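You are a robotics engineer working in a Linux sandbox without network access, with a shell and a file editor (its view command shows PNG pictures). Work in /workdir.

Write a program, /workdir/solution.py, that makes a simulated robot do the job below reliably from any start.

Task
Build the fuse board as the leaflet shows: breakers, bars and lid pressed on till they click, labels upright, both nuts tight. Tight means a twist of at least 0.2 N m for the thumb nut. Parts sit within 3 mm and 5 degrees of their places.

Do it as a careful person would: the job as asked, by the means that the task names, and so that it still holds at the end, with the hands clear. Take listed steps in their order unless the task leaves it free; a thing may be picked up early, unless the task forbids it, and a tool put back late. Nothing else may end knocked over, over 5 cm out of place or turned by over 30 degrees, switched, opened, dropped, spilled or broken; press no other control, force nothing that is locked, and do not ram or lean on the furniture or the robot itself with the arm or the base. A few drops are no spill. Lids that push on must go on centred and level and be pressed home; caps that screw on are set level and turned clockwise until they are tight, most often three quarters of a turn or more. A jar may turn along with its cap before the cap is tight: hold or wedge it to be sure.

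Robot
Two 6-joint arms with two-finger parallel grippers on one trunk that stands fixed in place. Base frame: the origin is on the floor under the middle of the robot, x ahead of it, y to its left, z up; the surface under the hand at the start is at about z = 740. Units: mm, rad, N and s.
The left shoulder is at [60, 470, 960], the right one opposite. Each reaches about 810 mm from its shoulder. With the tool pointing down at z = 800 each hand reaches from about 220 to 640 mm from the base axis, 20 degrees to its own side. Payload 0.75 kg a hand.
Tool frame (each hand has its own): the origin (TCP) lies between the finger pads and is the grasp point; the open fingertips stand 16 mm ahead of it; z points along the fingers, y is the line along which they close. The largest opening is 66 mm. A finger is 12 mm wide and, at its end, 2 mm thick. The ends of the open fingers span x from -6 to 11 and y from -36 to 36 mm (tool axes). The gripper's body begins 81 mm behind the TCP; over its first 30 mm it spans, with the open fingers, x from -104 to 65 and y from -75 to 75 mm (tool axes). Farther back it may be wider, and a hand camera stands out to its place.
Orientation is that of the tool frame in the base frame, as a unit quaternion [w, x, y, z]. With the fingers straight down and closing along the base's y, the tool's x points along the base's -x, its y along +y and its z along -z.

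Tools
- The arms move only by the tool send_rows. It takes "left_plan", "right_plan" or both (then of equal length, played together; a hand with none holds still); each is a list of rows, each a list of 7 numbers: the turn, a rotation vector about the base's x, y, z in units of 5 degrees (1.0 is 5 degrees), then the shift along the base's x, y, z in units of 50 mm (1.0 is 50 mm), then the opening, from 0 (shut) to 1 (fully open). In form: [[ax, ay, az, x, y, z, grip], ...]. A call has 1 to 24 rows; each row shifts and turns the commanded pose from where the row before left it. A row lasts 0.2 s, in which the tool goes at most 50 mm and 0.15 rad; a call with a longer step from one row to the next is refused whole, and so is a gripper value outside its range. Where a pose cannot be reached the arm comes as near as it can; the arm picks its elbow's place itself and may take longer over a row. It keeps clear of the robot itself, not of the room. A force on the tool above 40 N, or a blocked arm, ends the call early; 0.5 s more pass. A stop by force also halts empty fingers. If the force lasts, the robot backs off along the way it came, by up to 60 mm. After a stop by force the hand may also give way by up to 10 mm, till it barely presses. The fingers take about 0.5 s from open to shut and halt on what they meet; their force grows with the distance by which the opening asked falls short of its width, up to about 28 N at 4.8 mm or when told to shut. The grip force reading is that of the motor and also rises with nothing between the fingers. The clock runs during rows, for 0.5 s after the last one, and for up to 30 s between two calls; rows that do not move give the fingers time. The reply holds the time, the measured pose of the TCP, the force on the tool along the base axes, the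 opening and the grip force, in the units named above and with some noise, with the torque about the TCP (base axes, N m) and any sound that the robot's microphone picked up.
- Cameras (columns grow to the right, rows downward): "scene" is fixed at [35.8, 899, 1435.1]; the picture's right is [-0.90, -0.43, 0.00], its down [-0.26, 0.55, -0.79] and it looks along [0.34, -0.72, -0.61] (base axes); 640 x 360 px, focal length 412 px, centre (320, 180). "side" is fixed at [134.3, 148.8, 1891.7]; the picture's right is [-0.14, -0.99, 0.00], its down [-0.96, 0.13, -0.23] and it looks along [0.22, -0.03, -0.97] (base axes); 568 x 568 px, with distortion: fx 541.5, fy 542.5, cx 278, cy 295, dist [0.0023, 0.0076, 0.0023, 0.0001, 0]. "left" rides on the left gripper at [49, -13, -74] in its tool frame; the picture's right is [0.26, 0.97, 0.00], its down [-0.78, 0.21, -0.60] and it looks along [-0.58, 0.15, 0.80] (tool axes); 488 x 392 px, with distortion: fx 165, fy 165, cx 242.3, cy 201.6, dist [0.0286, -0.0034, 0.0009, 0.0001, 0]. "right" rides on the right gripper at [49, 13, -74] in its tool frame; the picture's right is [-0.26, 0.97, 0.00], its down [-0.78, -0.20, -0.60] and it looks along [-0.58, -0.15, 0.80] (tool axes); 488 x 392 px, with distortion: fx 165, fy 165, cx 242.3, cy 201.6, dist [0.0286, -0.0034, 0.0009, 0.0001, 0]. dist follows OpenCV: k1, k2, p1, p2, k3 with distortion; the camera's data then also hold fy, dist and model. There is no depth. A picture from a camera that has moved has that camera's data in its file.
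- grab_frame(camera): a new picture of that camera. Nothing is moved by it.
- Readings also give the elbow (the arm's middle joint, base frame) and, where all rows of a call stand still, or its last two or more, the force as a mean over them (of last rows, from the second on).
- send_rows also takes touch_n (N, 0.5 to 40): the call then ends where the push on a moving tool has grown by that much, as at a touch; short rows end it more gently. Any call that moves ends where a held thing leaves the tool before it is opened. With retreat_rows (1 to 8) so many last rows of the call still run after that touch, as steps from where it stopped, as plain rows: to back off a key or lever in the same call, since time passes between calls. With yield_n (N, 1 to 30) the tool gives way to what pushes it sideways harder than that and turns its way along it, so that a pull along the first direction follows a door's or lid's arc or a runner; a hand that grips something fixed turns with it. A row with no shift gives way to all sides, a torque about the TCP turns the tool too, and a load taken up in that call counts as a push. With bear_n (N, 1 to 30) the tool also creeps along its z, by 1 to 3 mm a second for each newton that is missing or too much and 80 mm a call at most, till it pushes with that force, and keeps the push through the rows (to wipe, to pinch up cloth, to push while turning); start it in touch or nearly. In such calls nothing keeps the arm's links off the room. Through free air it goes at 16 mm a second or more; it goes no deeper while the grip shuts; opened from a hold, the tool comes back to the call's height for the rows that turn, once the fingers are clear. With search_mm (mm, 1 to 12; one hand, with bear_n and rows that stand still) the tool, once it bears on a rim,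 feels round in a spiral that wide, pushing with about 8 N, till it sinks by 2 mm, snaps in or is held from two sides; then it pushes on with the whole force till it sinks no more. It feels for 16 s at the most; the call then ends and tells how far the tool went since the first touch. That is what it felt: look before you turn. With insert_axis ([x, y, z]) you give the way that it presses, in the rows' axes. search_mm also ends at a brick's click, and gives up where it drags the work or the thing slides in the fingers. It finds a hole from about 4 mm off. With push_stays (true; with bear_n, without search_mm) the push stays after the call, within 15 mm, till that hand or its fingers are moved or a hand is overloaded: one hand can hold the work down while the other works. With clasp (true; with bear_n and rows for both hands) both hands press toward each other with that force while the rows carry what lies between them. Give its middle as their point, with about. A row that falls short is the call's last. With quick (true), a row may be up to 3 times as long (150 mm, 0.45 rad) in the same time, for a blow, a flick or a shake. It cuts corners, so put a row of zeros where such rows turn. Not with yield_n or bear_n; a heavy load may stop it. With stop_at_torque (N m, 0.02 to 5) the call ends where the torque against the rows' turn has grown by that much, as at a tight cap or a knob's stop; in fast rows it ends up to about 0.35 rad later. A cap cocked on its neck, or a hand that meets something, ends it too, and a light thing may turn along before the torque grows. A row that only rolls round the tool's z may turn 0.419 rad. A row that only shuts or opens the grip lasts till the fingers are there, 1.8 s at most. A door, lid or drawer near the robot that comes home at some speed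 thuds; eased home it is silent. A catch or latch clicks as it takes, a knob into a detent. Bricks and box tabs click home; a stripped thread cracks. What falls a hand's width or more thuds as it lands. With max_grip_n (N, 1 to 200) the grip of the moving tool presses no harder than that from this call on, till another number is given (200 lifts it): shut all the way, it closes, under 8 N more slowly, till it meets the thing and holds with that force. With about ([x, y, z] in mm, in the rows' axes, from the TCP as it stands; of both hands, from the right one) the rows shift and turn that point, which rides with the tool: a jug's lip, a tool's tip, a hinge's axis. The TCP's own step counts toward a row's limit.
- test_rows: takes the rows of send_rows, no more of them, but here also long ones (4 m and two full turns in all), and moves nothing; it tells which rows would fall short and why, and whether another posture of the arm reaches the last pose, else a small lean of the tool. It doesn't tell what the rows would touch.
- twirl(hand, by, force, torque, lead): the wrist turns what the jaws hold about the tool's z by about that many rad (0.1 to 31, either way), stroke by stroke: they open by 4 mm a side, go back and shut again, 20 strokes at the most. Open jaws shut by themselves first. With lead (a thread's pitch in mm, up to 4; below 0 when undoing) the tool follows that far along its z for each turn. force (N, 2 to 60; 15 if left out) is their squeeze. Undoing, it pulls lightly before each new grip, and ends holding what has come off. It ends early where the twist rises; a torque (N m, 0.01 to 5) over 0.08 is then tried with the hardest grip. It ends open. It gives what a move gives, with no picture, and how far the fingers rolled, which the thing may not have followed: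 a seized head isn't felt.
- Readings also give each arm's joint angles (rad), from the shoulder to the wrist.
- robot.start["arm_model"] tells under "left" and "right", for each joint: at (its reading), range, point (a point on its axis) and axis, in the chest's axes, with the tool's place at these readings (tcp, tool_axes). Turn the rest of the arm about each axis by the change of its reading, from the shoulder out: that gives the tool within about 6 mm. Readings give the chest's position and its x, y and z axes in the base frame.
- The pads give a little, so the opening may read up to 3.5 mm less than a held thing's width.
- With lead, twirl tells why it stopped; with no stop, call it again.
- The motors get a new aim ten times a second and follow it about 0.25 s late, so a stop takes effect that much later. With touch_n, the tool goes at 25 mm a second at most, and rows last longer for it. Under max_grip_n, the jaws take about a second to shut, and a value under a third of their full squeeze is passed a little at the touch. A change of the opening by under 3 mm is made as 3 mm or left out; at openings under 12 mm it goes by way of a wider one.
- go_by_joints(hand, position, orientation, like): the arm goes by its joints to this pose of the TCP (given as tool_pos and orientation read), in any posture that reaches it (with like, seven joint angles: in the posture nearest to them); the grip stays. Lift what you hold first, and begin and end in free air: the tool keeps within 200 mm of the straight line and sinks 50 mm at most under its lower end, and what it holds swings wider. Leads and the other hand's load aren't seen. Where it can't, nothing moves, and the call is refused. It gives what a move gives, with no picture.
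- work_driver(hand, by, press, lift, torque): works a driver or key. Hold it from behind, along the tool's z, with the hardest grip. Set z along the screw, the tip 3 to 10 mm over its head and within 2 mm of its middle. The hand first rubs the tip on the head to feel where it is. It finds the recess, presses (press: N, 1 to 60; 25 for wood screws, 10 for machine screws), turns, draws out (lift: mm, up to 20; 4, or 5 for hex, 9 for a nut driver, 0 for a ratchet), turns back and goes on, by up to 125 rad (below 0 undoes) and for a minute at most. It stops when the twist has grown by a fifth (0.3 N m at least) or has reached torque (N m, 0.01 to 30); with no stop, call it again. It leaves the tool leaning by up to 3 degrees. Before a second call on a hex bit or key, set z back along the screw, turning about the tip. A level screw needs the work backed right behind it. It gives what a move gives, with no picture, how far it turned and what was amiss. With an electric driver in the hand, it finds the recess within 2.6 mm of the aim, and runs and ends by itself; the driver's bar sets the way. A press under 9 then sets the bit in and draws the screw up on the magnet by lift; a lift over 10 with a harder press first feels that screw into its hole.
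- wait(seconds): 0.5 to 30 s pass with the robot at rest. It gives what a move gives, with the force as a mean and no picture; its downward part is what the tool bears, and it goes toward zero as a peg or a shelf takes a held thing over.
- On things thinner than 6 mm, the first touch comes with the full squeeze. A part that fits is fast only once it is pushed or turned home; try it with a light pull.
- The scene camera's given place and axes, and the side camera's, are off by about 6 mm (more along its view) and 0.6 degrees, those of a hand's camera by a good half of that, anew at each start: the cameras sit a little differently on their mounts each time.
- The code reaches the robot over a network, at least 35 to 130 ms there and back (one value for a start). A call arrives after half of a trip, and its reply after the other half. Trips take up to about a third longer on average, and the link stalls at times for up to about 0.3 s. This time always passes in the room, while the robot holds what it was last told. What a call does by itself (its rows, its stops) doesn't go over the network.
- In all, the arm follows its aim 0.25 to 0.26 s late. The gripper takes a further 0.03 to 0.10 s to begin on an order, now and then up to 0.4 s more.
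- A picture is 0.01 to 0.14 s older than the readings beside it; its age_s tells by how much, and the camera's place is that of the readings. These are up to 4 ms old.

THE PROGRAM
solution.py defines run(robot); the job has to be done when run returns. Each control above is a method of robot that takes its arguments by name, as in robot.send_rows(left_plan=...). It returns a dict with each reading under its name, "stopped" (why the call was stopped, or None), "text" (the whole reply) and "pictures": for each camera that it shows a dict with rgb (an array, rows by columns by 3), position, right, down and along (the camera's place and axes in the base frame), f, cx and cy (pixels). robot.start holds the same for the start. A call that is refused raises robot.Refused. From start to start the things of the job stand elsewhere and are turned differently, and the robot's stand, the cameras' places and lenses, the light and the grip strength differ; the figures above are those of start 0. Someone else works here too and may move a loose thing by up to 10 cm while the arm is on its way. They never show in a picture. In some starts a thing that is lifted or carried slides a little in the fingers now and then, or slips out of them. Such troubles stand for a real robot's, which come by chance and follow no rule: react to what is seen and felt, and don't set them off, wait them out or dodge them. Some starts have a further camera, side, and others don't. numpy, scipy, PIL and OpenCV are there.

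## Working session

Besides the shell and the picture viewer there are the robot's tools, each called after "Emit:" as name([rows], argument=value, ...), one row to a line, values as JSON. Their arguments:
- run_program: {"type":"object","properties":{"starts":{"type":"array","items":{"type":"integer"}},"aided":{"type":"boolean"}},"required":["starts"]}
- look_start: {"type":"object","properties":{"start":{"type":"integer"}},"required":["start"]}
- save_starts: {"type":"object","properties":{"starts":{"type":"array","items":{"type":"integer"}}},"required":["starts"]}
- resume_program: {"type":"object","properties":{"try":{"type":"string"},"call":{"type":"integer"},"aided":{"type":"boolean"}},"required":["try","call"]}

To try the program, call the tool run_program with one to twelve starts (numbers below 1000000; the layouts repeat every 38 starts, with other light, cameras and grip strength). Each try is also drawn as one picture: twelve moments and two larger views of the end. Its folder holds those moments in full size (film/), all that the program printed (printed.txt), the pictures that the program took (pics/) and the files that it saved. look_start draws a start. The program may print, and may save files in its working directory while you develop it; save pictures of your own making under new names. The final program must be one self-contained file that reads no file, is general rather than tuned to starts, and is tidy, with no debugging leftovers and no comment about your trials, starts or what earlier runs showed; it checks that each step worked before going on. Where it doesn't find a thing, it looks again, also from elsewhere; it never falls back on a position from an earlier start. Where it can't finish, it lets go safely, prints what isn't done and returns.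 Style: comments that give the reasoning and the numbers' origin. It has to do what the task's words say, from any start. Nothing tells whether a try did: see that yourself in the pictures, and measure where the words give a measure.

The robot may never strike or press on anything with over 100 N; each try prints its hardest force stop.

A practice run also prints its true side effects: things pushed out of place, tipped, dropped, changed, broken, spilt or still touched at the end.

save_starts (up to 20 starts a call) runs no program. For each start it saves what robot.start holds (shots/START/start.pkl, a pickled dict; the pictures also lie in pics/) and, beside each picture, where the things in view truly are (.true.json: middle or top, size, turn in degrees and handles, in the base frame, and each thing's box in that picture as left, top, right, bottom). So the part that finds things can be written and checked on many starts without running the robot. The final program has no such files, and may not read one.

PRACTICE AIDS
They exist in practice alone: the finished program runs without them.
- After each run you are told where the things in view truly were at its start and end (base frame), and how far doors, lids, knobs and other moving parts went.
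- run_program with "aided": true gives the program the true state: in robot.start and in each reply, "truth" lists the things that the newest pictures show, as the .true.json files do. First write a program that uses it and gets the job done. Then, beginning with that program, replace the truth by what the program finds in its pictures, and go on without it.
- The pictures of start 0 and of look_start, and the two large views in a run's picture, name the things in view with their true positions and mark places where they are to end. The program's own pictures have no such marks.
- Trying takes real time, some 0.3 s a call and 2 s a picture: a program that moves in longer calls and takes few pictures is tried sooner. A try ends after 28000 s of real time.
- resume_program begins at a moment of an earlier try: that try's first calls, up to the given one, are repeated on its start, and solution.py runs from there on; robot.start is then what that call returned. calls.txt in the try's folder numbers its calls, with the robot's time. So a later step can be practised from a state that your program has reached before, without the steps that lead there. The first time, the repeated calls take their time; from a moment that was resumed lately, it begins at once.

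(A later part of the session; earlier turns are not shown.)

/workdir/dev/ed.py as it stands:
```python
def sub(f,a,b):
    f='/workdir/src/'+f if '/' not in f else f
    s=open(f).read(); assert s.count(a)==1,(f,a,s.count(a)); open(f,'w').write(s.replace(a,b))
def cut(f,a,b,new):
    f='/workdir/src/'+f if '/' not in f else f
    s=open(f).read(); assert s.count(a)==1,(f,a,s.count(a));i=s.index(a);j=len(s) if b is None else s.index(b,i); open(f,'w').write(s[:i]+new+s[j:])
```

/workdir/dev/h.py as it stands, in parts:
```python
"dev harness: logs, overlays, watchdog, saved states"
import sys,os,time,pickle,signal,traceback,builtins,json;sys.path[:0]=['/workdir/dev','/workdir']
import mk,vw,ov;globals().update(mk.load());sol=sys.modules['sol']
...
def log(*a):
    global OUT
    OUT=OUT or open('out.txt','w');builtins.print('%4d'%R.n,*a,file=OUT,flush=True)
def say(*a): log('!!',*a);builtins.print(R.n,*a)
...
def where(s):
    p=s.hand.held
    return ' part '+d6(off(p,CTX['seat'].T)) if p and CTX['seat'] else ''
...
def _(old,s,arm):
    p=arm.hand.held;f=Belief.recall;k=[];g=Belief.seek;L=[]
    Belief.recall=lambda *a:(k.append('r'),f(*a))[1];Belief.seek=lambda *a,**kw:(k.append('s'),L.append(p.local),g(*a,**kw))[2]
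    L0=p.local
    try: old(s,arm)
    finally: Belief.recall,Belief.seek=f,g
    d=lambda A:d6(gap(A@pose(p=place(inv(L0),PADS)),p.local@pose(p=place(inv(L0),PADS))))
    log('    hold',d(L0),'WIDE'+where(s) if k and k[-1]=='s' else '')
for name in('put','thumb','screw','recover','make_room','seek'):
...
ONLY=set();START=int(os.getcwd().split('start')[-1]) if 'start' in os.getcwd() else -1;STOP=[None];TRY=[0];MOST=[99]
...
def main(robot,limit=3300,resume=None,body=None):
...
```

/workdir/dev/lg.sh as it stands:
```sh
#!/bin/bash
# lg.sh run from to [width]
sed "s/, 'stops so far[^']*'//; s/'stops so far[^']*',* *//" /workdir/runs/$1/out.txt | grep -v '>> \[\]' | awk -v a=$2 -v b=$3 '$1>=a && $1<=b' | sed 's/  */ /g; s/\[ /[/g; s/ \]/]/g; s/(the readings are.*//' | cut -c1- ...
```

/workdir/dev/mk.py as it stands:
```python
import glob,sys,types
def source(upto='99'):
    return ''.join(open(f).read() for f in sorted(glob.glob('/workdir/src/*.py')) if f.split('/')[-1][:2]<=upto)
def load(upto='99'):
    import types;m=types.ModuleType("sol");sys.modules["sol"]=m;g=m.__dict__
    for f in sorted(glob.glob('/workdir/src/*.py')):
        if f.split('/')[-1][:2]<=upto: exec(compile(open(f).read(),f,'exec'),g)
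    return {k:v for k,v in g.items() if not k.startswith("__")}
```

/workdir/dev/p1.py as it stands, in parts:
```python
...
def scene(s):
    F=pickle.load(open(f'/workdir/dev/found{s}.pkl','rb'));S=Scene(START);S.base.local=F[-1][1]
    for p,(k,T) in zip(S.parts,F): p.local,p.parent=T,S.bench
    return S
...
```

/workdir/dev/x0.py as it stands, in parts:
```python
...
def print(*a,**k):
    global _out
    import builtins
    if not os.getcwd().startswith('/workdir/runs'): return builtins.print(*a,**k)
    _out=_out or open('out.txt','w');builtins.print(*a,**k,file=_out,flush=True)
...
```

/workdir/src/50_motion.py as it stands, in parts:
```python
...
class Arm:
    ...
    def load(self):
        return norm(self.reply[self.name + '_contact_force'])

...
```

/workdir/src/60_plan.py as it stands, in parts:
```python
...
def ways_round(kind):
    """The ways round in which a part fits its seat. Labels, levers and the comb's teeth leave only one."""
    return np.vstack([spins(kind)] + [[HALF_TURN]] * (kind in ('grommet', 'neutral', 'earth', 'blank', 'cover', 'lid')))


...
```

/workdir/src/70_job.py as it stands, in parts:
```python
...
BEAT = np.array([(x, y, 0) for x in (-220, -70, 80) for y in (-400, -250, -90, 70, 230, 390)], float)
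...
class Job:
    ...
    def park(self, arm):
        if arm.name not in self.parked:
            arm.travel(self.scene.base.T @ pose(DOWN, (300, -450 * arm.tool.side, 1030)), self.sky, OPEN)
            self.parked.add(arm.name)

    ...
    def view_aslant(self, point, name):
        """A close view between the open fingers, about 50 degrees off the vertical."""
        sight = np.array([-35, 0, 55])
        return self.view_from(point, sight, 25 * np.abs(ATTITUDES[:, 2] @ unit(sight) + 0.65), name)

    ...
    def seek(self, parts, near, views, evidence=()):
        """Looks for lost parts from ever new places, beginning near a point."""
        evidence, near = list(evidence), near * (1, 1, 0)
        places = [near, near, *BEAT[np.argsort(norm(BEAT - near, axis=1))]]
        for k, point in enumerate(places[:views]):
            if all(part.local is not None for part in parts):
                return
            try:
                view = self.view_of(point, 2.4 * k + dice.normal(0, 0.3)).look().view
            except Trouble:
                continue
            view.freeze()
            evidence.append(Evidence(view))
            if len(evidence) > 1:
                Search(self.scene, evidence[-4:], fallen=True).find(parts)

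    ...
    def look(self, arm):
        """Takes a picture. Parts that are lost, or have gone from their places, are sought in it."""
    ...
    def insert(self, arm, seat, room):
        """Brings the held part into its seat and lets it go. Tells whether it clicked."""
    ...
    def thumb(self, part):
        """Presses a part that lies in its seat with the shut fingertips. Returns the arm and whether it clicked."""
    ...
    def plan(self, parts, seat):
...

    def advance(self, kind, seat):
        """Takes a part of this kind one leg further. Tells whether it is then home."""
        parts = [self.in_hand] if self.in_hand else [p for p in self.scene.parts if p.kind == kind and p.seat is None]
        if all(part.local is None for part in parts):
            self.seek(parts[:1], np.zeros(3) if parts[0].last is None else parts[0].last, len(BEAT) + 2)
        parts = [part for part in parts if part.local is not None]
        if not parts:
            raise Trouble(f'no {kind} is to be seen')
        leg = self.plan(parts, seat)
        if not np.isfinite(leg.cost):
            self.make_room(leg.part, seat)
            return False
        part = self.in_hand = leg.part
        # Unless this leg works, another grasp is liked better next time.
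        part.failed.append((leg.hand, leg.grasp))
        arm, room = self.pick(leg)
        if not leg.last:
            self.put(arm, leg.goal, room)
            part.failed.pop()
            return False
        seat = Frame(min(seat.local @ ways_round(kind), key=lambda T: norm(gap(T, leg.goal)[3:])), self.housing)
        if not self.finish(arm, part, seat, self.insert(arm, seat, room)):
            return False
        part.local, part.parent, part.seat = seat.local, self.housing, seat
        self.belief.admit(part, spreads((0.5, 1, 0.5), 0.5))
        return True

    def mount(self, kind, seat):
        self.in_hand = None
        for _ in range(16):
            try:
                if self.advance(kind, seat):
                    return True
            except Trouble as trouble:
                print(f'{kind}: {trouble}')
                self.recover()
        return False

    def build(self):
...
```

```bash
cd /workdir; cat > /tmp/e.py <<'E'
import sys;sys.path.insert(0,'/workdir/dev')
from ed import *
sub('/workdir/dev/h.py',"'WIDE'+where(s)","'WIDE'+where(arm)")
sub('70_job.py',"""        places = [near, near, *BEAT[np.argsort(norm(BEAT - near, axis=1))]]
""","""        places = [near, near] + 2 * list(BEAT[np.argsort(norm(BEAT - near, axis=1))])
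""")
cut('70_job.py',"    def advance(self, kind, seat):","        leg = self.plan(parts, seat)","""    def candidates(self, kind):
        \"\"\"The part that was begun with, or else all of its kind that aren't built in; sought if none is known.\"\"\"
        parts = [self.in_hand] if self.in_hand else [p for p in self.scene.parts if p.kind == kind and p.seat is None]
        if all(part.local is None for part in parts):
            self.seek(parts[:1], np.zeros(3) if parts[0].last is None else parts[0].last, 2 + 2 * len(BEAT))
        return [part for part in parts if part.local is not None]

    def advance(self, parts, seat):
        \"\"\"Takes one of some like parts one leg further. Tells whether it is then home.\"\"\"
""")
sub('70_job.py',"seat.local @ ways_round(kind), key","seat.local @ ways_round(part.kind), key")
sub('70_job.py',"""            try:
                if self.advance(kind, seat):
""","""            parts = self.candidates(kind)
            if not parts:
                print(f'No {kind} is to be seen.')
                break
            try:
                if self.advance(parts, seat):
""")
E
./py /tmp/e.py
cat > solution.py <<'E'
import sys;sys.path.insert(0,'/workdir/dev')
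def run(robot):
    import h
    from h import sol
    h.MOST[0]=5
    M=set(sol.MODULES)
    h.ONLY.update({0:{'grommet','neutral','earth','sleeve','cover','lid'},3:M|{'comb'},19:M|{'neutral','earth','comb'},1:{'sleeve','cover','nut','lid'}}[h.START])
    if h.START==19: sol.HOLDS['comb']=[(a,w,p,c+(20 if w<8 else 0)) for a,w,p,c in sol.HOLDS['comb']]
    def body(J):
        J.build()
        comb=[p for p in J.scene.parts if p.kind=='comb'][0]
        if comb.seat is not None:
            h.log('== thumb comb');arm,c=J.thumb(comb);h.say('comb clicked',c);J.look(J.view_aslant(comb.middle,arm.name));J.park(arm)
    h.main(robot,1500,body=body)
E
cd dev; timeout 100 ../py mock.py 14 0 60 | tail -5
```

```text
    def alarm(*a): raise KeyboardInterrupt('watchdog')
                   ^^^^^^^^^^^^^^^^^^^^^^^^^^^^^^^^^^^
KeyboardInterrupt: watchdog

99 end t 116 wall 61 wait 22 pics 23
```

Emit:
run_program(starts=[0,3,19,1])

```text
start 0: the program ran to its end; ended at 449 s after 218 calls; force stops 1, the hardest at 40 N; side effects: none; picture: runs/012_start0/film.png
truly, at the start (base frame, mm): cable grommet middle [286.0, 189.0, 756.0], turned 162.0 degrees; cable grommet middle [276.0, 282.0, 746.0], turned 77.0 degrees; cable grommet middle [392.0, -84.0, 759.0], turned -167.0 degrees; spacer sleeve middle [301.0, -84.0, 768.0], turned 64.0 degrees; spacer sleeve middle [285.0, -4.0, 760.0], turned 105.0 degrees; front cover middle [607.0, 478.0, 773.0], turned -8.0 degrees; neutral bar middle [333.0, 30.0, 765.0], turned -90.0 degrees; earth bar middle [367.0, -247.0, 755.0], turned 18.0 degrees; main switch middle [611.0, -299.0, 766.0], turned -118.0 degrees; trip switch middle [281.0, 76.0, 763.0], turned 180.0 degrees; orange breaker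 middle [578.0, -165.0, 786.0], turned -90.0 degrees; blue breaker middle [468.0, -265.0, 786.0], turned -90.0 degrees; blue breaker middle [578.0, -105.0, 786.0], turned -90.0 degrees; green breaker middle [468.0, -220.0, 786.0], turned -90.0 degrees; green breaker middle [468.0, -175.0, 786.0], turned -90.0 degrees; blanking module middle [460.0, -88.0, 757.0], turned 96.0 degrees
truly, at the end (base frame, mm): cable grommet middle [445.0, 170.0, 764.0], turned 90.0 degrees; cable grommet middle [445.0, 30.0, 764.0], turned -90.0 degrees; cable grommet middle [445.0, 100.0, 764.0], turned 90.0 degrees; spacer sleeve middle [301.0, -84.0, 768.0], turned 64.0 degrees; spacer sleeve middle [284.0, -3.0, 760.0], turned 105.0 degrees; front cover middle [607.0, 478.0, 773.0], turned -8.0 degrees; neutral bar middle [595.0, 148.0, 769.0], turned 90.0 degrees; earth bar middle [568.0, 45.0, 763.0], turned 87.0 degrees; main switch middle [612.0, -299.0, 766.0], turned -117.0 degrees; trip switch middle [281.0, 76.0, 763.0], turned 180.0 degrees; orange breaker middle [578.0, -165.0, 786.0], turned -90.0 degrees; blue breaker middle [468.0, -265.0, 786.0], turned -90.0 degrees; blue breaker middle [578.0, -105.0, 786.0], turned -90.0 degrees; green breaker middle [468.0, -220.0, 786.0], turned -90.0 degrees; green breaker middle [468.0, -175.0, 786.0], turned -90.0 degrees; blanking module middle [461.0, -88.0, 757.0], turned 95.0 degrees
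153 neutral: the neutral is not where it was
162 neutral: the neutral is not where it was
208 earth: the left arm fell short: stopped in row 7 (left hand): the force on the tool passed its limit at 40 N (the readings are from after the stop); the commanded pose is now the measured one
217 earth: the left arm fell short: out of reach
218 No earth is to be seen.
218 Not done: earth, main, trip, orange, blue, blue, green, green, blank, comb, sleeve, sleeve, cover, nut, nut, lid
218 end t 449 wall 609 wait 498 pics 48

start 3: the program ran to its end; ended at 640 s after 335 calls; force stops 1, the hardest at 40 N; side effects: none; picture: runs/012_start3/film.png
truly, at the start (base frame, mm): cable grommet middle [379.0, -4.0, 759.0], turned -125.0 degrees; cable grommet middle [367.0, 223.0, 759.0], turned 108.0 degrees; cable grommet middle [316.0, -45.0, 759.0], turned 3.0 degrees; spacer sleeve middle [380.0, -204.0, 768.0], turned 125.0 degrees; spacer sleeve middle [394.0, -330.0, 748.0], turned 179.0 degrees; front cover middle [530.0, 415.0, 773.0], turned -90.0 degrees; neutral bar middle [283.0, 126.0, 750.0], turned -94.0 degrees; earth bar middle [558.0, -214.0, 755.0], turned 92.0 degrees; main switch middle [611.0, -249.0, 766.0], turned -126.0 degrees; trip switch middle [468.0, -115.0, 786.0], turned -90.0 degrees; orange breaker middle [578.0, -165.0, 786.0], turned -90.0 degrees; blue breaker middle [468.0, -265.0, 786.0], turned -90.0 degrees; blue breaker middle [578.0, -105.0, 786.0], turned -90.0 degrees; green breaker middle [468.0, -220.0, 786.0], turned -90.0 degrees; green breaker middle [468.0, -175.0, 786.0], turned -90.0 degrees; blanking module middle [343.0, -294.0, 757.0], turned -131.0 degrees
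truly, at the end (base frame, mm): cable grommet middle [377.0, -4.0, 759.0], turned -126.0 degrees; cable grommet middle [366.0, 223.0, 759.0], turned 107.0 degrees; cable grommet middle [314.0, -44.0, 759.0], turned 3.0 degrees; spacer sleeve middle [378.0, -204.0, 768.0], turned 125.0 degrees; spacer sleeve middle [394.0, -330.0, 748.0], turned 179.0 degrees; front cover middle [529.0, 415.0, 773.0], turned -90.0 degrees; neutral bar middle [282.0, 127.0, 750.0], turned -91.0 degrees; earth bar middle [556.0, -214.0, 755.0], turned 91.0 degrees; main switch middle [529.0, 173.0, 791.0], turned -90.0 degrees; trip switch middle [529.0, 136.0, 791.0], turned -90.0 degrees; orange breaker middle [529.0, 109.0, 791.0], turned -90.0 degrees; blue breaker middle [529.0, 92.0, 791.0], turned -91.0 degrees; blue breaker middle [529.0, 74.0, 791.0], turned -90.0 degrees; green breaker middle [529.0, 56.0, 791.0], turned -91.0 degrees; green breaker middle [528.0, 38.0, 791.0], turned -91.0 degrees; blanking module middle [528.0, 19.0, 786.0], turned -91.0 degrees
62 trip: the left arm fell short: stopped in row 5 (left hand): the force on the tool passed its limit at 40 N (the readings are from after the stop); the commanded pose is now the measured one
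216 green: the right arm fell short: stopped in row 5 (right hand): the held thing left the tool; the commanded pose is now the measured one
324 The fuse board is built.
332 comb clicked True
335 end t 640 wall 954 wait 851 pics 61

start 19: the program ran to its end; ended at 351 s after 152 calls; force stops 5, the hardest at 45 N; side effects: none; picture: runs/012_start19/film.png
truly, at the start (base frame, mm): cable grommet middle [353.0, 217.0, 759.0], turned -40.0 degrees; cable grommet middle [336.0, 132.0, 756.0], turned 148.0 degrees; cable grommet middle [410.0, 357.0, 759.0], turned 125.0 degrees; spacer sleeve middle [437.0, -231.0, 768.0], turned 69.0 degrees; spacer sleeve middle [677.0, -216.0, 768.0], turned 1.0 degrees; front cover middle [585.0, 443.0, 773.0], turned 93.0 degrees; neutral bar middle [357.0, 36.0, 755.0], turned 44.0 degrees; earth bar middle [384.0, -216.0, 755.0], turned 10.0 degrees; main switch middle [618.0, -291.0, 766.0], turned 131.0 degrees; trip switch middle [518.0, -115.0, 786.0], turned -90.0 degrees; orange breaker middle [628.0, -165.0, 786.0], turned -90.0 degrees; blue breaker middle [518.0, -265.0, 786.0], turned -90.0 degrees; blue breaker middle [628.0, -105.0, 786.0], turned -90.0 degrees; green breaker middle [518.0, -220.0, 786.0], turned -90.0 degrees; green breaker middle [518.0, -175.0, 786.0], turned -90.0 degrees; blanking module middle [427.0, -319.0, 754.0], turned -90.0 degrees
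truly, at the end (base frame, mm): cable grommet middle [353.0, 217.0, 759.0], turned -40.0 degrees; cable grommet middle [336.0, 132.0, 756.0], turned 147.0 degrees; cable grommet middle [410.0, 357.0, 759.0], turned 125.0 degrees; spacer sleeve middle [437.0, -231.0, 768.0], turned 69.0 degrees; spacer sleeve middle [677.0, -216.0, 768.0], turned 1.0 degrees; front cover middle [585.0, 443.0, 773.0], turned 93.0 degrees; neutral bar middle [645.0, 147.0, 769.0], turned 90.0 degrees; earth bar middle [572.0, 38.0, 771.0], turned -45.0 degrees; main switch middle [618.0, -291.0, 766.0], turned 129.0 degrees; trip switch middle [518.0, -115.0, 786.0], turned -90.0 degrees; orange breaker middle [628.0, -165.0, 786.0], turned -90.0 degrees; blue breaker middle [518.0, -265.0, 786.0], turned -90.0 degrees; blue breaker middle [628.0, -105.0, 786.0], turned -90.0 degrees; green breaker middle [518.0, -220.0, 786.0], turned -90.0 degrees; green breaker middle [518.0, -175.0, 786.0], turned -90.0 degrees; blanking module middle [428.0, -320.0, 754.0], turned -90.0 degrees
57 neutral: the left arm fell short: stopped in row 11 (left hand): the force on the tool passed its limit at 40 N (the readings are from after the stop); the commanded pose is now the measured one
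66 neutral: the left arm fell short: stopped in row 12 (left hand): the force on the tool passed its limit at 40 N (the readings are from after the stop); the commanded pose is now the measured one
142 earth: the left arm fell short: stopped in row 14 (left hand): the force on the tool passed its limit at 45 N (the readings are from after the stop); the commanded pose is now the measured one
150 earth: the left arm fell short: stopped in row 9 (left hand): the force on the tool passed its limit at 40 N (the readings are from after the stop); the commanded pose is now the measured one
152 No earth is to be seen.
152 Not done: earth, main, trip, orange, blue, blue, green, green, blank, comb, sleeve, sleeve, cover, nut, nut, lid
152 end t 351 wall 528 wait 420 pics 29

start 1: the program ran to its end; ended at 509 s after 223 calls; force stops 5, the hardest at 45 N; side effects: fb comb is still touched; picture: runs/012_start1/film.png
truly, at the start (base frame, mm): cable grommet middle [304.0, 300.0, 759.0], turned 26.0 degrees; cable grommet middle [421.0, -84.0, 759.0], turned -93.0 degrees; cable grommet middle [368.0, 38.0, 759.0], turned 36.0 degrees; spacer sleeve middle [650.0, -200.0, 760.0], turned -110.0 degrees; spacer sleeve middle [317.0, -126.0, 768.0], turned 155.0 degrees; front cover middle [530.0, 415.0, 773.0], turned -90.0 degrees; neutral bar middle [379.0, 117.0, 755.0], turned 13.0 degrees; earth bar middle [305.0, -6.0, 755.0], turned -4.0 degrees; main switch middle [643.0, -313.0, 764.0], turned -85.0 degrees; trip switch middle [307.0, -217.0, 766.0], turned -106.0 degrees; orange breaker middle [578.0, -165.0, 786.0], turned -90.0 degrees; blue breaker middle [468.0, -265.0, 786.0], turned -90.0 degrees; blue breaker middle [578.0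, -105.0, 786.0], turned -90.0 degrees; green breaker middle [468.0, -220.0, 786.0], turned -90.0 degrees; green breaker middle [468.0, -175.0, 786.0], turned -90.0 degrees; blanking module middle [344.0, -298.0, 757.0], turned -93.0 degrees
truly, at the end (base frame, mm): cable grommet middle [277.0, 323.0, 750.0], turned 47.0 degrees; cable grommet middle [420.0, -83.0, 759.0], turned -93.0 degrees; cable grommet middle [363.0, 41.0, 759.0], turned 46.0 degrees; spacer sleeve middle [316.0, 212.0, 795.0], turned 167.0 degrees; spacer sleeve middle [512.0, 356.0, 795.0], turned 94.0 degrees; front cover middle [413.0, 285.0, 808.0], turned 36.0 degrees; neutral bar middle [203.0, -19.0, 53.0], turned 94.0 degrees; earth bar middle [300.0, -18.0, 755.0], turned 4.0 degrees; main switch middle [643.0, -313.0, 764.0], turned -85.0 degrees; trip switch middle [307.0, -216.0, 766.0], turned -107.0 degrees; orange breaker middle [577.0, -163.0, 786.0], turned -90.0 degrees; blue breaker middle [468.0, -264.0, 786.0], turned -90.0 degrees; blue breaker middle [577.0, -103.0, 786.0], turned -90.0 degrees; green breaker middle [467.0, -219.0, 786.0], turned -90.0 degrees; green breaker middle [467.0, -174.0, 786.0], turned -90.0 degrees; blanking module middle [344.0, -297.0, 757.0], turned -94.0 degrees
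196 nut: the left arm can not reach there
202 nut: the left arm fell short: stopped in row 10 (left hand): the force on the tool passed its limit at 40 N (the readings are from after the stop); the commanded pose is now the measured one
222 nut: the left arm fell short: out of reach
223 No nut is to be seen.
223 Not done: nut, nut, lid
223 end t 509 wall 922 wait 816 pics 34
```

```bash
cd /workdir; dev/lg.sh 012_start1 130 230 200
```

```text
 130 twist True 235 deg lean 7 err [-2.6 -0.1 -1.6] M [-0.2 -1.7 0.1] 24.3
 137 twist True 235 deg lean 7 err [-2.1 -0.2 -1.] M [-1.2 -2.1 -0.4] 24.6
 140 line err [0.4 -0.5 -0.2] 
 141 look l fixed 0.37 hand [0.7 0.1 0.5] nut 91/108 moved [-0.7 0.2 1.4][-0.4 0.1 0.2] 
 143 line err [0.2 0.5 -0.2] 
 144 line err [-0.2 0.9 0.6] 
 148 twist True 235 deg lean 7 err [0. 0.9 0.3] M [0.2 -1.5 0.4] 25.0
 155 twist True 235 deg lean 7 err [0.5 0.9 -2.] M [-1. -2.2 -0.2] 25.0
 162 twist True 235 deg lean 7 err [-0.1 0.9 -2.3] M [-0.7 -1.7 -0.1] 24.3
 169 twist True 235 deg lean 7 err [0.1 1.2 -1.9] M [0.3 -3.6 -0.1] 24.3
 172 line err [-0.4 -0.1 -1.] 
 173 look l fixed 0.37 hand [-0.9 -0.7 -0.5] nut 84/106 moved [-0.8 0.3 0.3][-0.6 -0.1 0.2] 
 175 line err [-1.6 1.2 -2.2] 
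 176 line err [0.7 0.1 -0.] 
 180 twist True 235 deg lean 7 err [0.7 0.8 -1.] M [3.4 2.2 0.6] 24.3
 187 twist True 235 deg lean 7 err [-2.5 0.8 -2.3] M [-0.7 -1.4 -0.5] 24.3
 192 >> ['stopped in row 3 (left hand): the torque grew by the amount asked; the commanded pose is now the measured one']
 192 twist False 235 deg lean 7 err [5.5 4.8 -1.3] M [0.5 3.3 -1.] 24.6
 194 line err [4.4 -1.8 13.9] 
 196 look l fixed 0.55 hand [-1.4 -0.5 -0.5] nut 36/98 moved [-0.8 0.2 -0.2][-0.3 -0.7 0.1] 
 196 !! nut: the left arm can not reach there
 196 recover
 196 pick nut left cost 9 at [-0.9 122.1 72.3] tilt 1 w 25 pad [0. 0. 10.5] lean 15 > 15 to [-0. 121.9 69.6] True
 198 look l fixed 0.55 hand [-0.8 -0.3 -0.1] nut 74/101 moved [-1.2 0.1 -0.1][0.4 0.6 -0.2] 
 199 line err [0.7 0.5 1.8] 
 200 line err [-0. -0.4 1.3] 
 201 holds 24.6 32.9
 202 >> ['stopped in row 10 (left hand): the force on the tool passed its limit at 40 N 
 202 !! nut: the left arm fell short: stopped in row 10 (left hand): the force on the tool passed its limit at 40 N 
 202 recover
 203 put
 204 line err [-2.1 -2. -10.4] 
 206 >> ['heard: thud', 'stopped in row 17 (left hand): the force on the tool passed its limit at 40 N 
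 207 put
 208 line err [3.9 0.4 6.7] 
 210 >> ['heard: thud', 'stopped in row 11 (left hand): the force on the tool passed its limit at 40 N 
 211 put
 212 line err [0.1 -0.2 0.7] 
 214 >> ['stopped in row 6 (left hand): the force on the tool passed its limit at 40 N 
 215 put
 216 line err [0. -0. 0.] 
 218 >> ['stopped in row 10 (left hand): the force on the tool passed its limit at 45 N 
 218 pick nut left cost 9 at [-54.2 235.1 68.8] tilt 3 w 25 pad [0. 0. 10.5] lean 6 > 7 to [-0. 121.9 69.6] True
 219 line err [4.8 1.7 2.9] 
 221 >> ['heard: thud']
 222 >> ['left hand out of reach, approached as far as the arm can: row 7 (row 7: joint 2, 5 at its end (1 is at the shoulder); short by 15.']
 222 !! nut: the left arm fell short: out of reach
 222 recover
 223 seek
 223 !! No nut is to be seen.
 223 !! Not done: nut, nut, lid
 223 !! end t 509 wall 922 wait 816 pics 34
```

View /workdir/runs/012_start1/film.png

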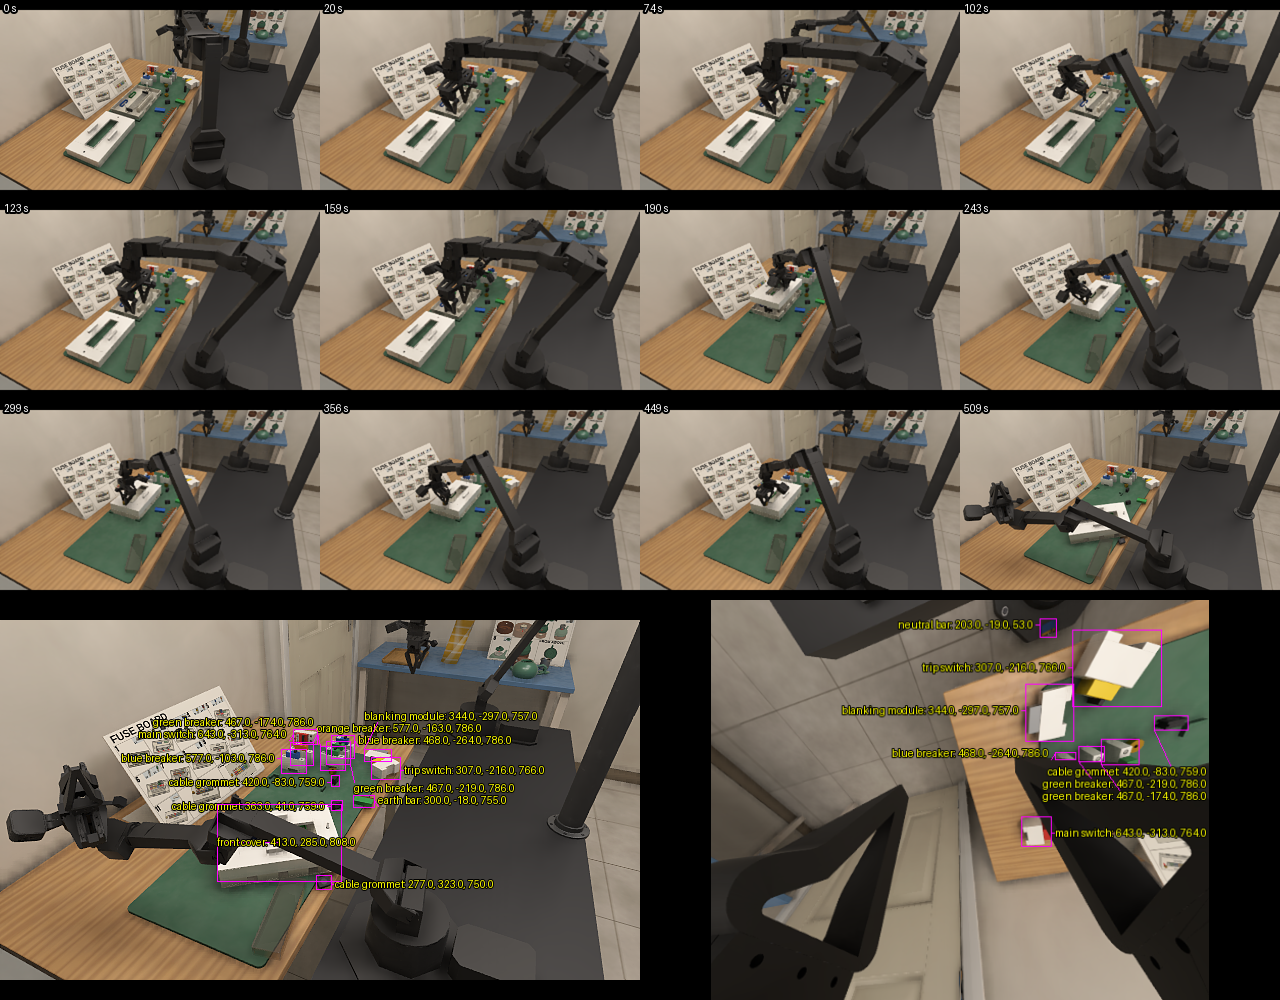

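```bash
cd /workdir; dev/lg.sh 012_start1 16 130 150
```

```text
 20 seek
 23 look r fixed 0.70 hand [-0.5 0.2 -0.8] 
 23 take sleeve False [-1.8 218.2 8.] 7/22 gain 696/379 [0. 0. 0.][0. 0. 0.]
 23 take sleeve False [25.4 217.9 8.] 3/27 gain 543/283 [0. 0. 0.][0. 0. 0.]
 23 take sleeve False [17.9 217.5 8.] 4/27 gain 574/336 [0. 0. 0.][0. 0. 0.]
 23 take sleeve False [-15.1 221.2 8.] 3/17 gain 529/262 [0. 0. 0.][0. 0. 0.]
 23 take sleeve False [-2.3 217.8 8.] 8/22 gain 695/368 [0. 0. 0.][0. 0. 0.]
 23 take sleeve False [-14.3 220.7 8.] 4/16 gain 546/272 [0. 0. 0.][0. 0. 0.]
 25 look r fixed 0.73 hand [0.8 -0.8 0.5] 
 25 take sleeve False [-1.3 217.8 8.] 7/22 gain 690/370 [0. 0. 0.][0. 0. 0.]
 25 take sleeve True [118.8 -300.2 12.] 60/69 gain 583/372 [-1.3 -0.3 -0.][0.3 -0.2 0.8]
 25 base [-536.8 -94.9 -748.9] grommet [-109, -184, 11] t0 | grommet [-224, 200, 13] t1 | grommet [-161, -62, 12] t0 | neutral [-150, 18, 7] t90 | ear
 25 == sleeve t 74 wall 133 wait 64 pics 10
 25 pick sleeve left cost 9 at [-212.7 -225.4 20.2] tilt 0 w 16 pad [0. 0. 30.] lean 22 > 22 to [0.8 121.9 22.1] True
 28 look l fixed 0.61 hand [-3.1 0.5 -1.5] sleeve 36/48 moved [-0. 0.4 0.][0. -0.1 -1.6] 
 29 line err [0.6 -0.1 0.6] 
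 30 line err [1. 0.6 1.] 
 31 holds 14.4 32.5
 33 look l fixed 0.63 hand [0.4 -0.2 -1.3] sleeve 40/55 moved [0.3 -1.3 -0.8][-0.1 -0.2 0.2] part [0.1 0. 72.9][-0. -0.2 0.]
 33 hold [1.1 -0.1 -0.1][-0.1 0. -0.] 
 34 line err [-1. 0.5 0.2] part [-1.2 0.6 62.2][-0. 0.3 -0.1]
 35 look l fixed 0.62 hand [-0.4 0. -0.4] sleeve 39/53 moved [-0.2 0. -0.1][0.1 -0.2 0.1] part [-1.4 0.6 62.1][0.1 0.1 -0.1]
 35 hold [0.1 -0.1 -0.3][-0.1 -0.2 -0.1] 
 36 line err [1.1 -0.2 0.7] part [1.2 -0.3 58.7][0.1 -0. 0.1]
 37 line err [-0.6 0.4 -1.5] part [-0.6 0.4 54.5][0.2 0. 0.3]
 38 line err [-0.9 0.1 -0.4] part [-1. 0.1 42.6][0.2 0.2 0.3]
 39 line err [-0.1 0.5 2.] part [-0.1 0.4 0.9][0.3 0.2 0.4]
 42 line err [-0.2 -0.6 -0.6] 
 42 inserted False
 43 look l fixed 0.55 hand [-0.5 0.1 -0.5] sleeve 33/48 moved [-0.1 -0.5 -0.3][-0.5 -0.5 0.5] 
 45 look l fixed 0.63 hand [-0.4 1.7 -0.7] sleeve 43/52 moved [-0.1 -0.1 -1.6][-0.1 -0.1 -1.4] 
 45 lies_in True [-0.5 -0.2 0.][-0.3 -0.4 -0.6]
 45 == sleeve t 120 wall 192 wait 112 pics 15
 45 pick sleeve right cost 9 at [119.3 -300. 12.] tilt 0 w 16 pad [0. 0. 30.] lean 30 > 30 to [0.1 -122.2 22.1] True
 48 look r fixed 0.51 hand [-0.4 -1.9 0.7] sleeve 33/44 moved [-0.1 0.2 -0.][0. 0.1 0.1] 
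 49 line err [-1.8 1.4 -0.5] 
 50 line err [-2.2 -1.6 -2.5] 
 51 line err [1.4 -0.4 0.2] 
 52 holds 14.7 33.7
 56 look r fixed 0.70 hand [0.6 -0.3 -0.] sleeve 37/41 moved [2.3 -0.1 -0.2][0.1 -0.1 0.5] part [2.4 1. 75.1][0.3 -0.2 0.6]
 56 take green False [185.5 -116.1 0.3] 4/134 gain 7742/2862 [0. 0. 0.][0. 0. 0.]
 56 take green False [181.5 -101.4 0.3] 12/169 gain 6996/2933 [0. 0. 0.][0. 0. 0.]
 56 hold [1.2 0.2 1.][0.2 -0.3 0.] 
 57 line err [-1.6 1.3 -2.9] part [-1.7 1.2 59.1][0.2 -0. 0.8]
 58 look r fixed 0.70 hand [-0. -1.2 0.3] sleeve 37/40 moved [0.2 -1. -0.1][0.3 -0.4 -0.] part [-1.4 0.1 59.1][0.5 -0.4 0.8]
 58 hold [-0.1 -0. 0.4][0. 0.3 -0.] 
 59 line err [1.1 1. -0.] part [0.9 0.9 58.][0.7 -0.4 1.]
 60 line err [-0.2 -0.8 1.] part [-0.2 -1.1 57.][0.5 -0.5 1.]
 61 line err [-0.9 0.6 0.4] part [-1.1 0.4 43.4][0.5 -0.5 0.9]
 62 line err [0. 0.9 1.8] part [-0.1 0.8 0.8][0.8 -0.5 1.2]
 65 line err [-0.1 0.5 1.5] 
 65 inserted False
 66 look r fixed 0.66 hand [0.2 -1.8 -0.7] sleeve 34/38 moved [0.3 -0.6 0.3][0.9 0.3 -0.1] 
 66 lies_in True [0.1 0.2 0.7][1.8 -0.2 1.1]
 66 == cover t 164 wall 250 wait 166 pics 19
 66 pick cover left cost 9 at [-0.2 314.8 25.1] tilt 0 w 8 pad [-54.8 0. 43.] lean 15 > 15 to [-0. -0. 30.1] True
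 70 look l fixed 0.74 hand [0.8 -1.5 -0.5] cover 225/271 moved [-0.6 0.1 0.][-0. 0.1 0.1] 
 70 take green False [-61.2 362.3 8.3] 1/69 gain 252/461 [0. 0. 0.][0. 0. 0.]
 71 line err [0.8 -0.6 1.8] 
 72 line err [0.1 1.4 0.1] 
 73 holds 9.6 32.6
 76 look l fixed 0.56 hand [-1.3 -1.2 0.3] cover 83/114 moved [-1. -2.5 0.7][-0.3 0.4 -0.2] part [-4.1 -3.1 43.4][-0.1 0.4 -0.4]
 76 hold [1.1 -0.4 -0.5][-0.6 -0. -0.1] 
 77 line err [-0.9 0.4 -2.4] part [-1.2 0.5 19.1][0.2 0.5 -0.]
 78 look l fixed 0.57 hand [-0.8 -0.2 -0.8] cover 91/129 moved [-0.7 -0.5 -0.7][-0.1 -0.1 -0.] part [-1.9 -0. 18.4][0.2 0.4 -0.]
 78 take green False [37.9 -12.7 45.6] 3/129 gain 4869/2862 [0. 0. 0.][0. 0. 0.]
 78 take green False [57.6 -28.9 45.] 1/56 gain 1975/1480 [0. 0. 0.][0. 0. 0.]
 78 take green False [57.8 -1.6 50.7] 0/35 gain 1392/737 [0. 0. 0.][0. 0. 0.]
 78 take green False [66.9 -34.1 44.] 0/26 gain 1105/675 [0. 0. 0.][0. 0. 0.]
 78 hold [0.2 -0. 0.1][-0.1 -0.1 0.] 
 79 line err [-0.7 0.5 -2.5] part [-0.8 0.8 15.1][0.3 0.4 0.1]
 80 line err [-0.7 1.2 -2.5] part [-0.9 1.3 13.2][0.2 0.4 -0.]
 81 line err [-0.3 -0.7 -0.8] part [-0.2 -0.6 2.3][-0.1 -0.1 0.1]
 82 line err [-0.1 -0.4 2.8] part [-0.1 -0.5 1.8][-0.2 -0.1 0.1]
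 83 look l fixed 0.51 hand [-0.9 0. -0.6] cover 84/126 moved [-1. 0.1 -0.9][-0. 0.4 0.] part [-1.1 -0.4 0.9][-0.2 0.4 0.1]
 83 take green False [49.4 -8.4 44.8] 1/55 gain 2544/1870 [0. 0. 0.][0. 0. 0.]
 83 hold [0.1 -0. -0.1][-0.5 0.1 -0.2] 
 86 line err [0.4 -1.4 -0.5] 
 86 inserted False
 87 look l fixed 0.50 hand [-0.7 0.5 -0.2] cover 151/209 moved [-0.7 -0.2 -0.][0.3 -0.2 0.] 
 89 look l fixed 0.59 hand [-0.8 1.4 -0.7] cover 218/303 moved [0. 0.6 -0.3][0. -0.2 0.] 
 89 lies_in True [-1.1 -0.5 0.8][-0. 0.1 0.2]
 89 == nut t 210 wall 320 wait 229 pics 25
 89 pick nut left cost 9 at [-128.7 -127.7 9.] tilt 1 w 25 pad [0. 0. 10.5] lean 14 > 15 to [0. 121.9 69.6] True
 92 look l fixed 0.67 hand [-1.1 -2.2 0.6] nut 79/99 moved [0.3 0.2 0.1][0. 0.2 -0.4] 
 93 line err [-0.7 -0.4 -0.9] 
 94 line err [0.6 0.1 2.4] 
 95 line err [0.4 -0.3 0.5] 
 96 holds 25.0 33.2
 100 look l fixed 0.48 hand [-0.8 -0.5 -1.] nut 29/77 moved [-1. -1.3 -0.3][0.9 -0.3 0.1] part [-2.7 -1.6 33.][1. 0.2 0.]
 100 hold [0.9 0.1 -0.4][-0.1 -1.2 0.] 
 101 line err [-1.2 0. 0.8] part [-1.2 -0.1 20.4][1.2 0.4 0.1]
 102 look l fixed 0.50 hand [-0.5 0.4 -0.4] nut 32/79 moved [-0.5 0.3 0.][0.1 -0.3 -0.] part [-1.7 0.2 20.4][1.3 0. 0.1]
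 102 hold [0.2 -0. -0.4][0.1 -0.3 -0.] 
 103 line err [0.1 0.4 0.5] part [0.1 0.2 16.1][1.2 0.1 -0.1]
 104 line err [-0.5 0.4 7.4] part [-0.4 0.2 8.][1. -0.1 -0.1]
 105 press 5 F [5.5, -1.0, 12.8] z 89.6 part [-0.3 0.1 8.1][1. 0. -0.1]
 108 line err [-0.4 1. -1.] 
 108 inserted False
 109 look l fixed 0.49 hand [-0.2 0.3 -0.7] nut 73/101 moved [-0.5 0.1 0.1][0.3 0.2 -0.2] 
 109 lies_in True [-1. 0.2 8.3][1.3 0.2 -0.3]
 109 screw
 111 look l fixed 0.57 hand [-0.5 0.3 -0.3] nut 70/105 moved [-0.7 0.3 -1.][1.1 -0.2 -0.2] 
 112 line err [0.4 -0.5 -0.7] 
 116 twist True 235 deg lean 7 err [-1.9 -0.7 -1.1] M [-0.3 -1.6 -0.1] 24.3
 123 twist True 235 deg lean 7 err [-2.2 -0.4 -1.1] M [4.9 2.6 0.7] 24.3
 130 twist True 235 deg lean 7 err [-2.6 -0.1 -1.6] M [-0.2 -1.7 0.1] 24.3
```

```bash
cd /workdir; cat > /tmp/q.py <<'E'
import sys,pickle,numpy as np
np.set_printoptions(precision=3,suppress=True,linewidth=200)
L=pickle.load(open('/workdir/runs/%s/log.pkl'%sys.argv[1],'rb'))
for n,name,kw,r,x in L:
    if int(sys.argv[2])<=n<=int(sys.argv[3]) and name!='grab_frame':
        a=x.get('arm') or kw.get('hand')
        print(n,name[:4],a[0],'rows',len(kw.get(a+'_plan',[])),'q',np.delete(r[a+'_joint angles'],2),'aim',x.get('aims',[0])[-1],'F',np.array(r[a+'_contact_force']),r[a+'_opening'],[t[:200] for t in x['text'] if 'reach' in t or 'heard' in t or 'posture' in t])
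E
./py /tmp/q.py 012_start1 190 223
```

```text
190 send l rows 7 q [0.457 0.761 1.178 0.077 1.204 1.354] aim [0.458 0.71  1.171 0.076 1.207 1.373] F [15.2 -8.6 -2.6] 36.5 []
191 send l rows 2 q [0.457 0.757 1.183 0.079 1.197 1.361] aim [0.458 0.71  1.171 0.076 1.207 1.373] F [16.7 -8.9  0.5] 24.3 []
192 send l rows 24 q [0.459 0.775 1.152 0.068 1.229 1.283] aim [ 0.546  0.626  1.343 -0.152  1.008 -2.559] F [ 9.9 -4.4  5.6] 24.6 []
193 send l rows 2 q [0.459 0.775 1.157 0.068 1.222 1.29 ] aim [0.458 0.773 1.155 0.068 1.228 1.282] F [ 9.3 -4.5  0.8] 35.5 []
194 send l rows 4 q [0.459 0.716 1.117 0.063 1.286 1.314] aim [0.457 0.687 1.11  0.06  1.295 1.309] F [-1.   0.1 -7.1] 35.5 []
195 go_b l rows 0 q [0.459 0.716 1.115 0.061 1.295 1.309] aim 0 F [-6.9  3.  -2.6] 35.5 []
197 send l rows 4 q [0.407 0.702 1.162 0.209 1.272 1.36 ] aim [0.405 0.648 1.167 0.212 1.269 1.367] F [16.7 -7.9 -1.4] 65.6 []
199 send l rows 3 q [0.407 0.716 1.164 0.204 1.267 1.368] aim [0.407 0.708 1.161 0.204 1.263 1.367] F [-7.3  4.   2.6] 41.6 []
200 send l rows 6 q [0.407 0.757 1.196 0.215 1.199 1.339] aim [0.408 0.747 1.202 0.216 1.19  1.336] F [ 0.8 -1.4  3.7] 41.6 []
201 send l rows 2 q [0.407 0.757 1.197 0.215 1.196 1.339] aim [0.408 0.747 1.202 0.216 1.19  1.336] F [ 3.7 -0.4  7.1] 24.6 []
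202 send l rows 24 q [0.452 0.731 1.178 0.098 1.25  0.808] aim [ 0.62   0.619  1.241 -0.349  1.173 -1.734] F [-3.3  0.8 -3.8] 24.6 []
203 send l rows 2 q [0.452 0.731 1.178 0.098 1.25  0.813] aim [0.452 0.731 1.178 0.098 1.251 0.808] F [ 0.5  0.  -1.7] 24.3 []
204 send l rows 3 q [0.456 0.73  1.147 0.099 1.3   0.845] aim [0.457 0.656 1.14  0.092 1.303 0.831] F [  9.   -6.  -16.4] 24.3 []
205 go_b l rows 0 q [0.456 0.726 1.147 0.096 1.302 0.845] aim 0 F [  7.5  -4.5 -11.2] 24.3 []
206 send l rows 17 q [ 0.26   0.614  1.463 -0.175  1.258 -0.429] aim [ 0.26   0.67   1.495 -0.182  1.189 -0.436] F [0.5 0.4 0.7] 25.0 ['heard: thud']
207 send l rows 2 q [ 0.26   0.614  1.463 -0.175  1.262 -0.429] aim [ 0.259  0.612  1.465 -0.173  1.256 -0.429] F [-0.4  0.   0. ] 25.0 []
208 send l rows 4 q [ 0.262  0.553  1.414 -0.182  1.358 -0.435] aim [ 0.258  0.51   1.416 -0.17   1.354 -0.44 ] F [  0.9  -0.2 -13.5] 25.3 []
209 go_b l rows 0 q [ 0.26   0.553  1.415 -0.176  1.354 -0.435] aim 0 F [12.5 -3.7 -5. ] 25.3 []
210 send l rows 13 q [ 0.686  0.527  1.457 -0.204  1.354 -0.26 ] aim [ 0.848  0.656  1.525 -0.127  1.191 -0.236] F [-5.4  6.4 -6.9] 25.3 ['heard: thud']
211 send l rows 2 q [ 0.684  0.527  1.456 -0.202  1.358 -0.26 ] aim [ 0.685  0.524  1.462 -0.203  1.352 -0.258] F [-3.3  4.5 -6.9] 25.3 []
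212 send l rows 2 q [ 0.684  0.527  1.454 -0.201  1.361 -0.26 ] aim [ 0.688  0.519  1.459 -0.208  1.355 -0.253] F [ 5.  -1.9 -4.7] 25.3 []
213 go_b l rows 0 q [ 0.684  0.529  1.457 -0.204  1.354 -0.257] aim 0 F [ 1.9 -0.9  1. ] 25.3 []
214 send l rows 9 q [ 0.656  0.531  1.457 -0.155  1.346  0.063] aim [ 0.789  0.655  1.525 -0.003  1.189  0.129] F [ 5.3 -2.7 -1.5] 24.3 []
215 send l rows 2 q [ 0.656  0.532  1.457 -0.157  1.346  0.063] aim [ 0.656  0.53   1.459 -0.156  1.346  0.064] F [ 1.8  0.8 -2.5] 24.3 []
216 send l rows 2 q [ 0.656  0.532  1.457 -0.157  1.346  0.061] aim [ 0.659  0.523  1.461 -0.156  1.342  0.062] F [ 3.2 -0.2 -3.1] 24.3 []
217 go_b l rows 0 q [ 0.656  0.532  1.459 -0.157  1.344  0.058] aim 0 F [1.2 0.2 1.2] 24.3 []
218 send l rows 10 q [ 0.309  0.593  1.504 -0.002  1.22   0.138] aim [0.322 0.657 1.52  0.008 1.19  0.15 ] F [ 0.9 -0.4  5.7] 24.6 []
219 send l rows 8 q [ 0.307  0.463  1.34  -0.016  1.508  0.171] aim [ 0.307  0.409  1.347 -0.008  1.507  0.162] F [  1.6  -0.5 -11.5] 24.3 []
220 go_b l rows 0 q [ 0.307  0.463  1.344 -0.014  1.508  0.171] aim 0 F [ 7.  -2.2 -6.8] 24.3 []Traceback (most recent call last):
  File "/tmp/q.py", line 7, in <module>
    print(n,name[:4],a[0],'rows',len(kw.get(a+'_plan',[])),'q',np.delete(r[a+'_joint angles'],2),'aim',x.get('aims',[0])[-1],'F',np.array(r[a+'_contact_force']),r[a+'_opening'],[t[:200] for t in x['text'] if 'reach' in t or 'heard' in t or 'posture' in t])
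                     ~^^^
TypeError: 'NoneType' object is not subscriptable
```

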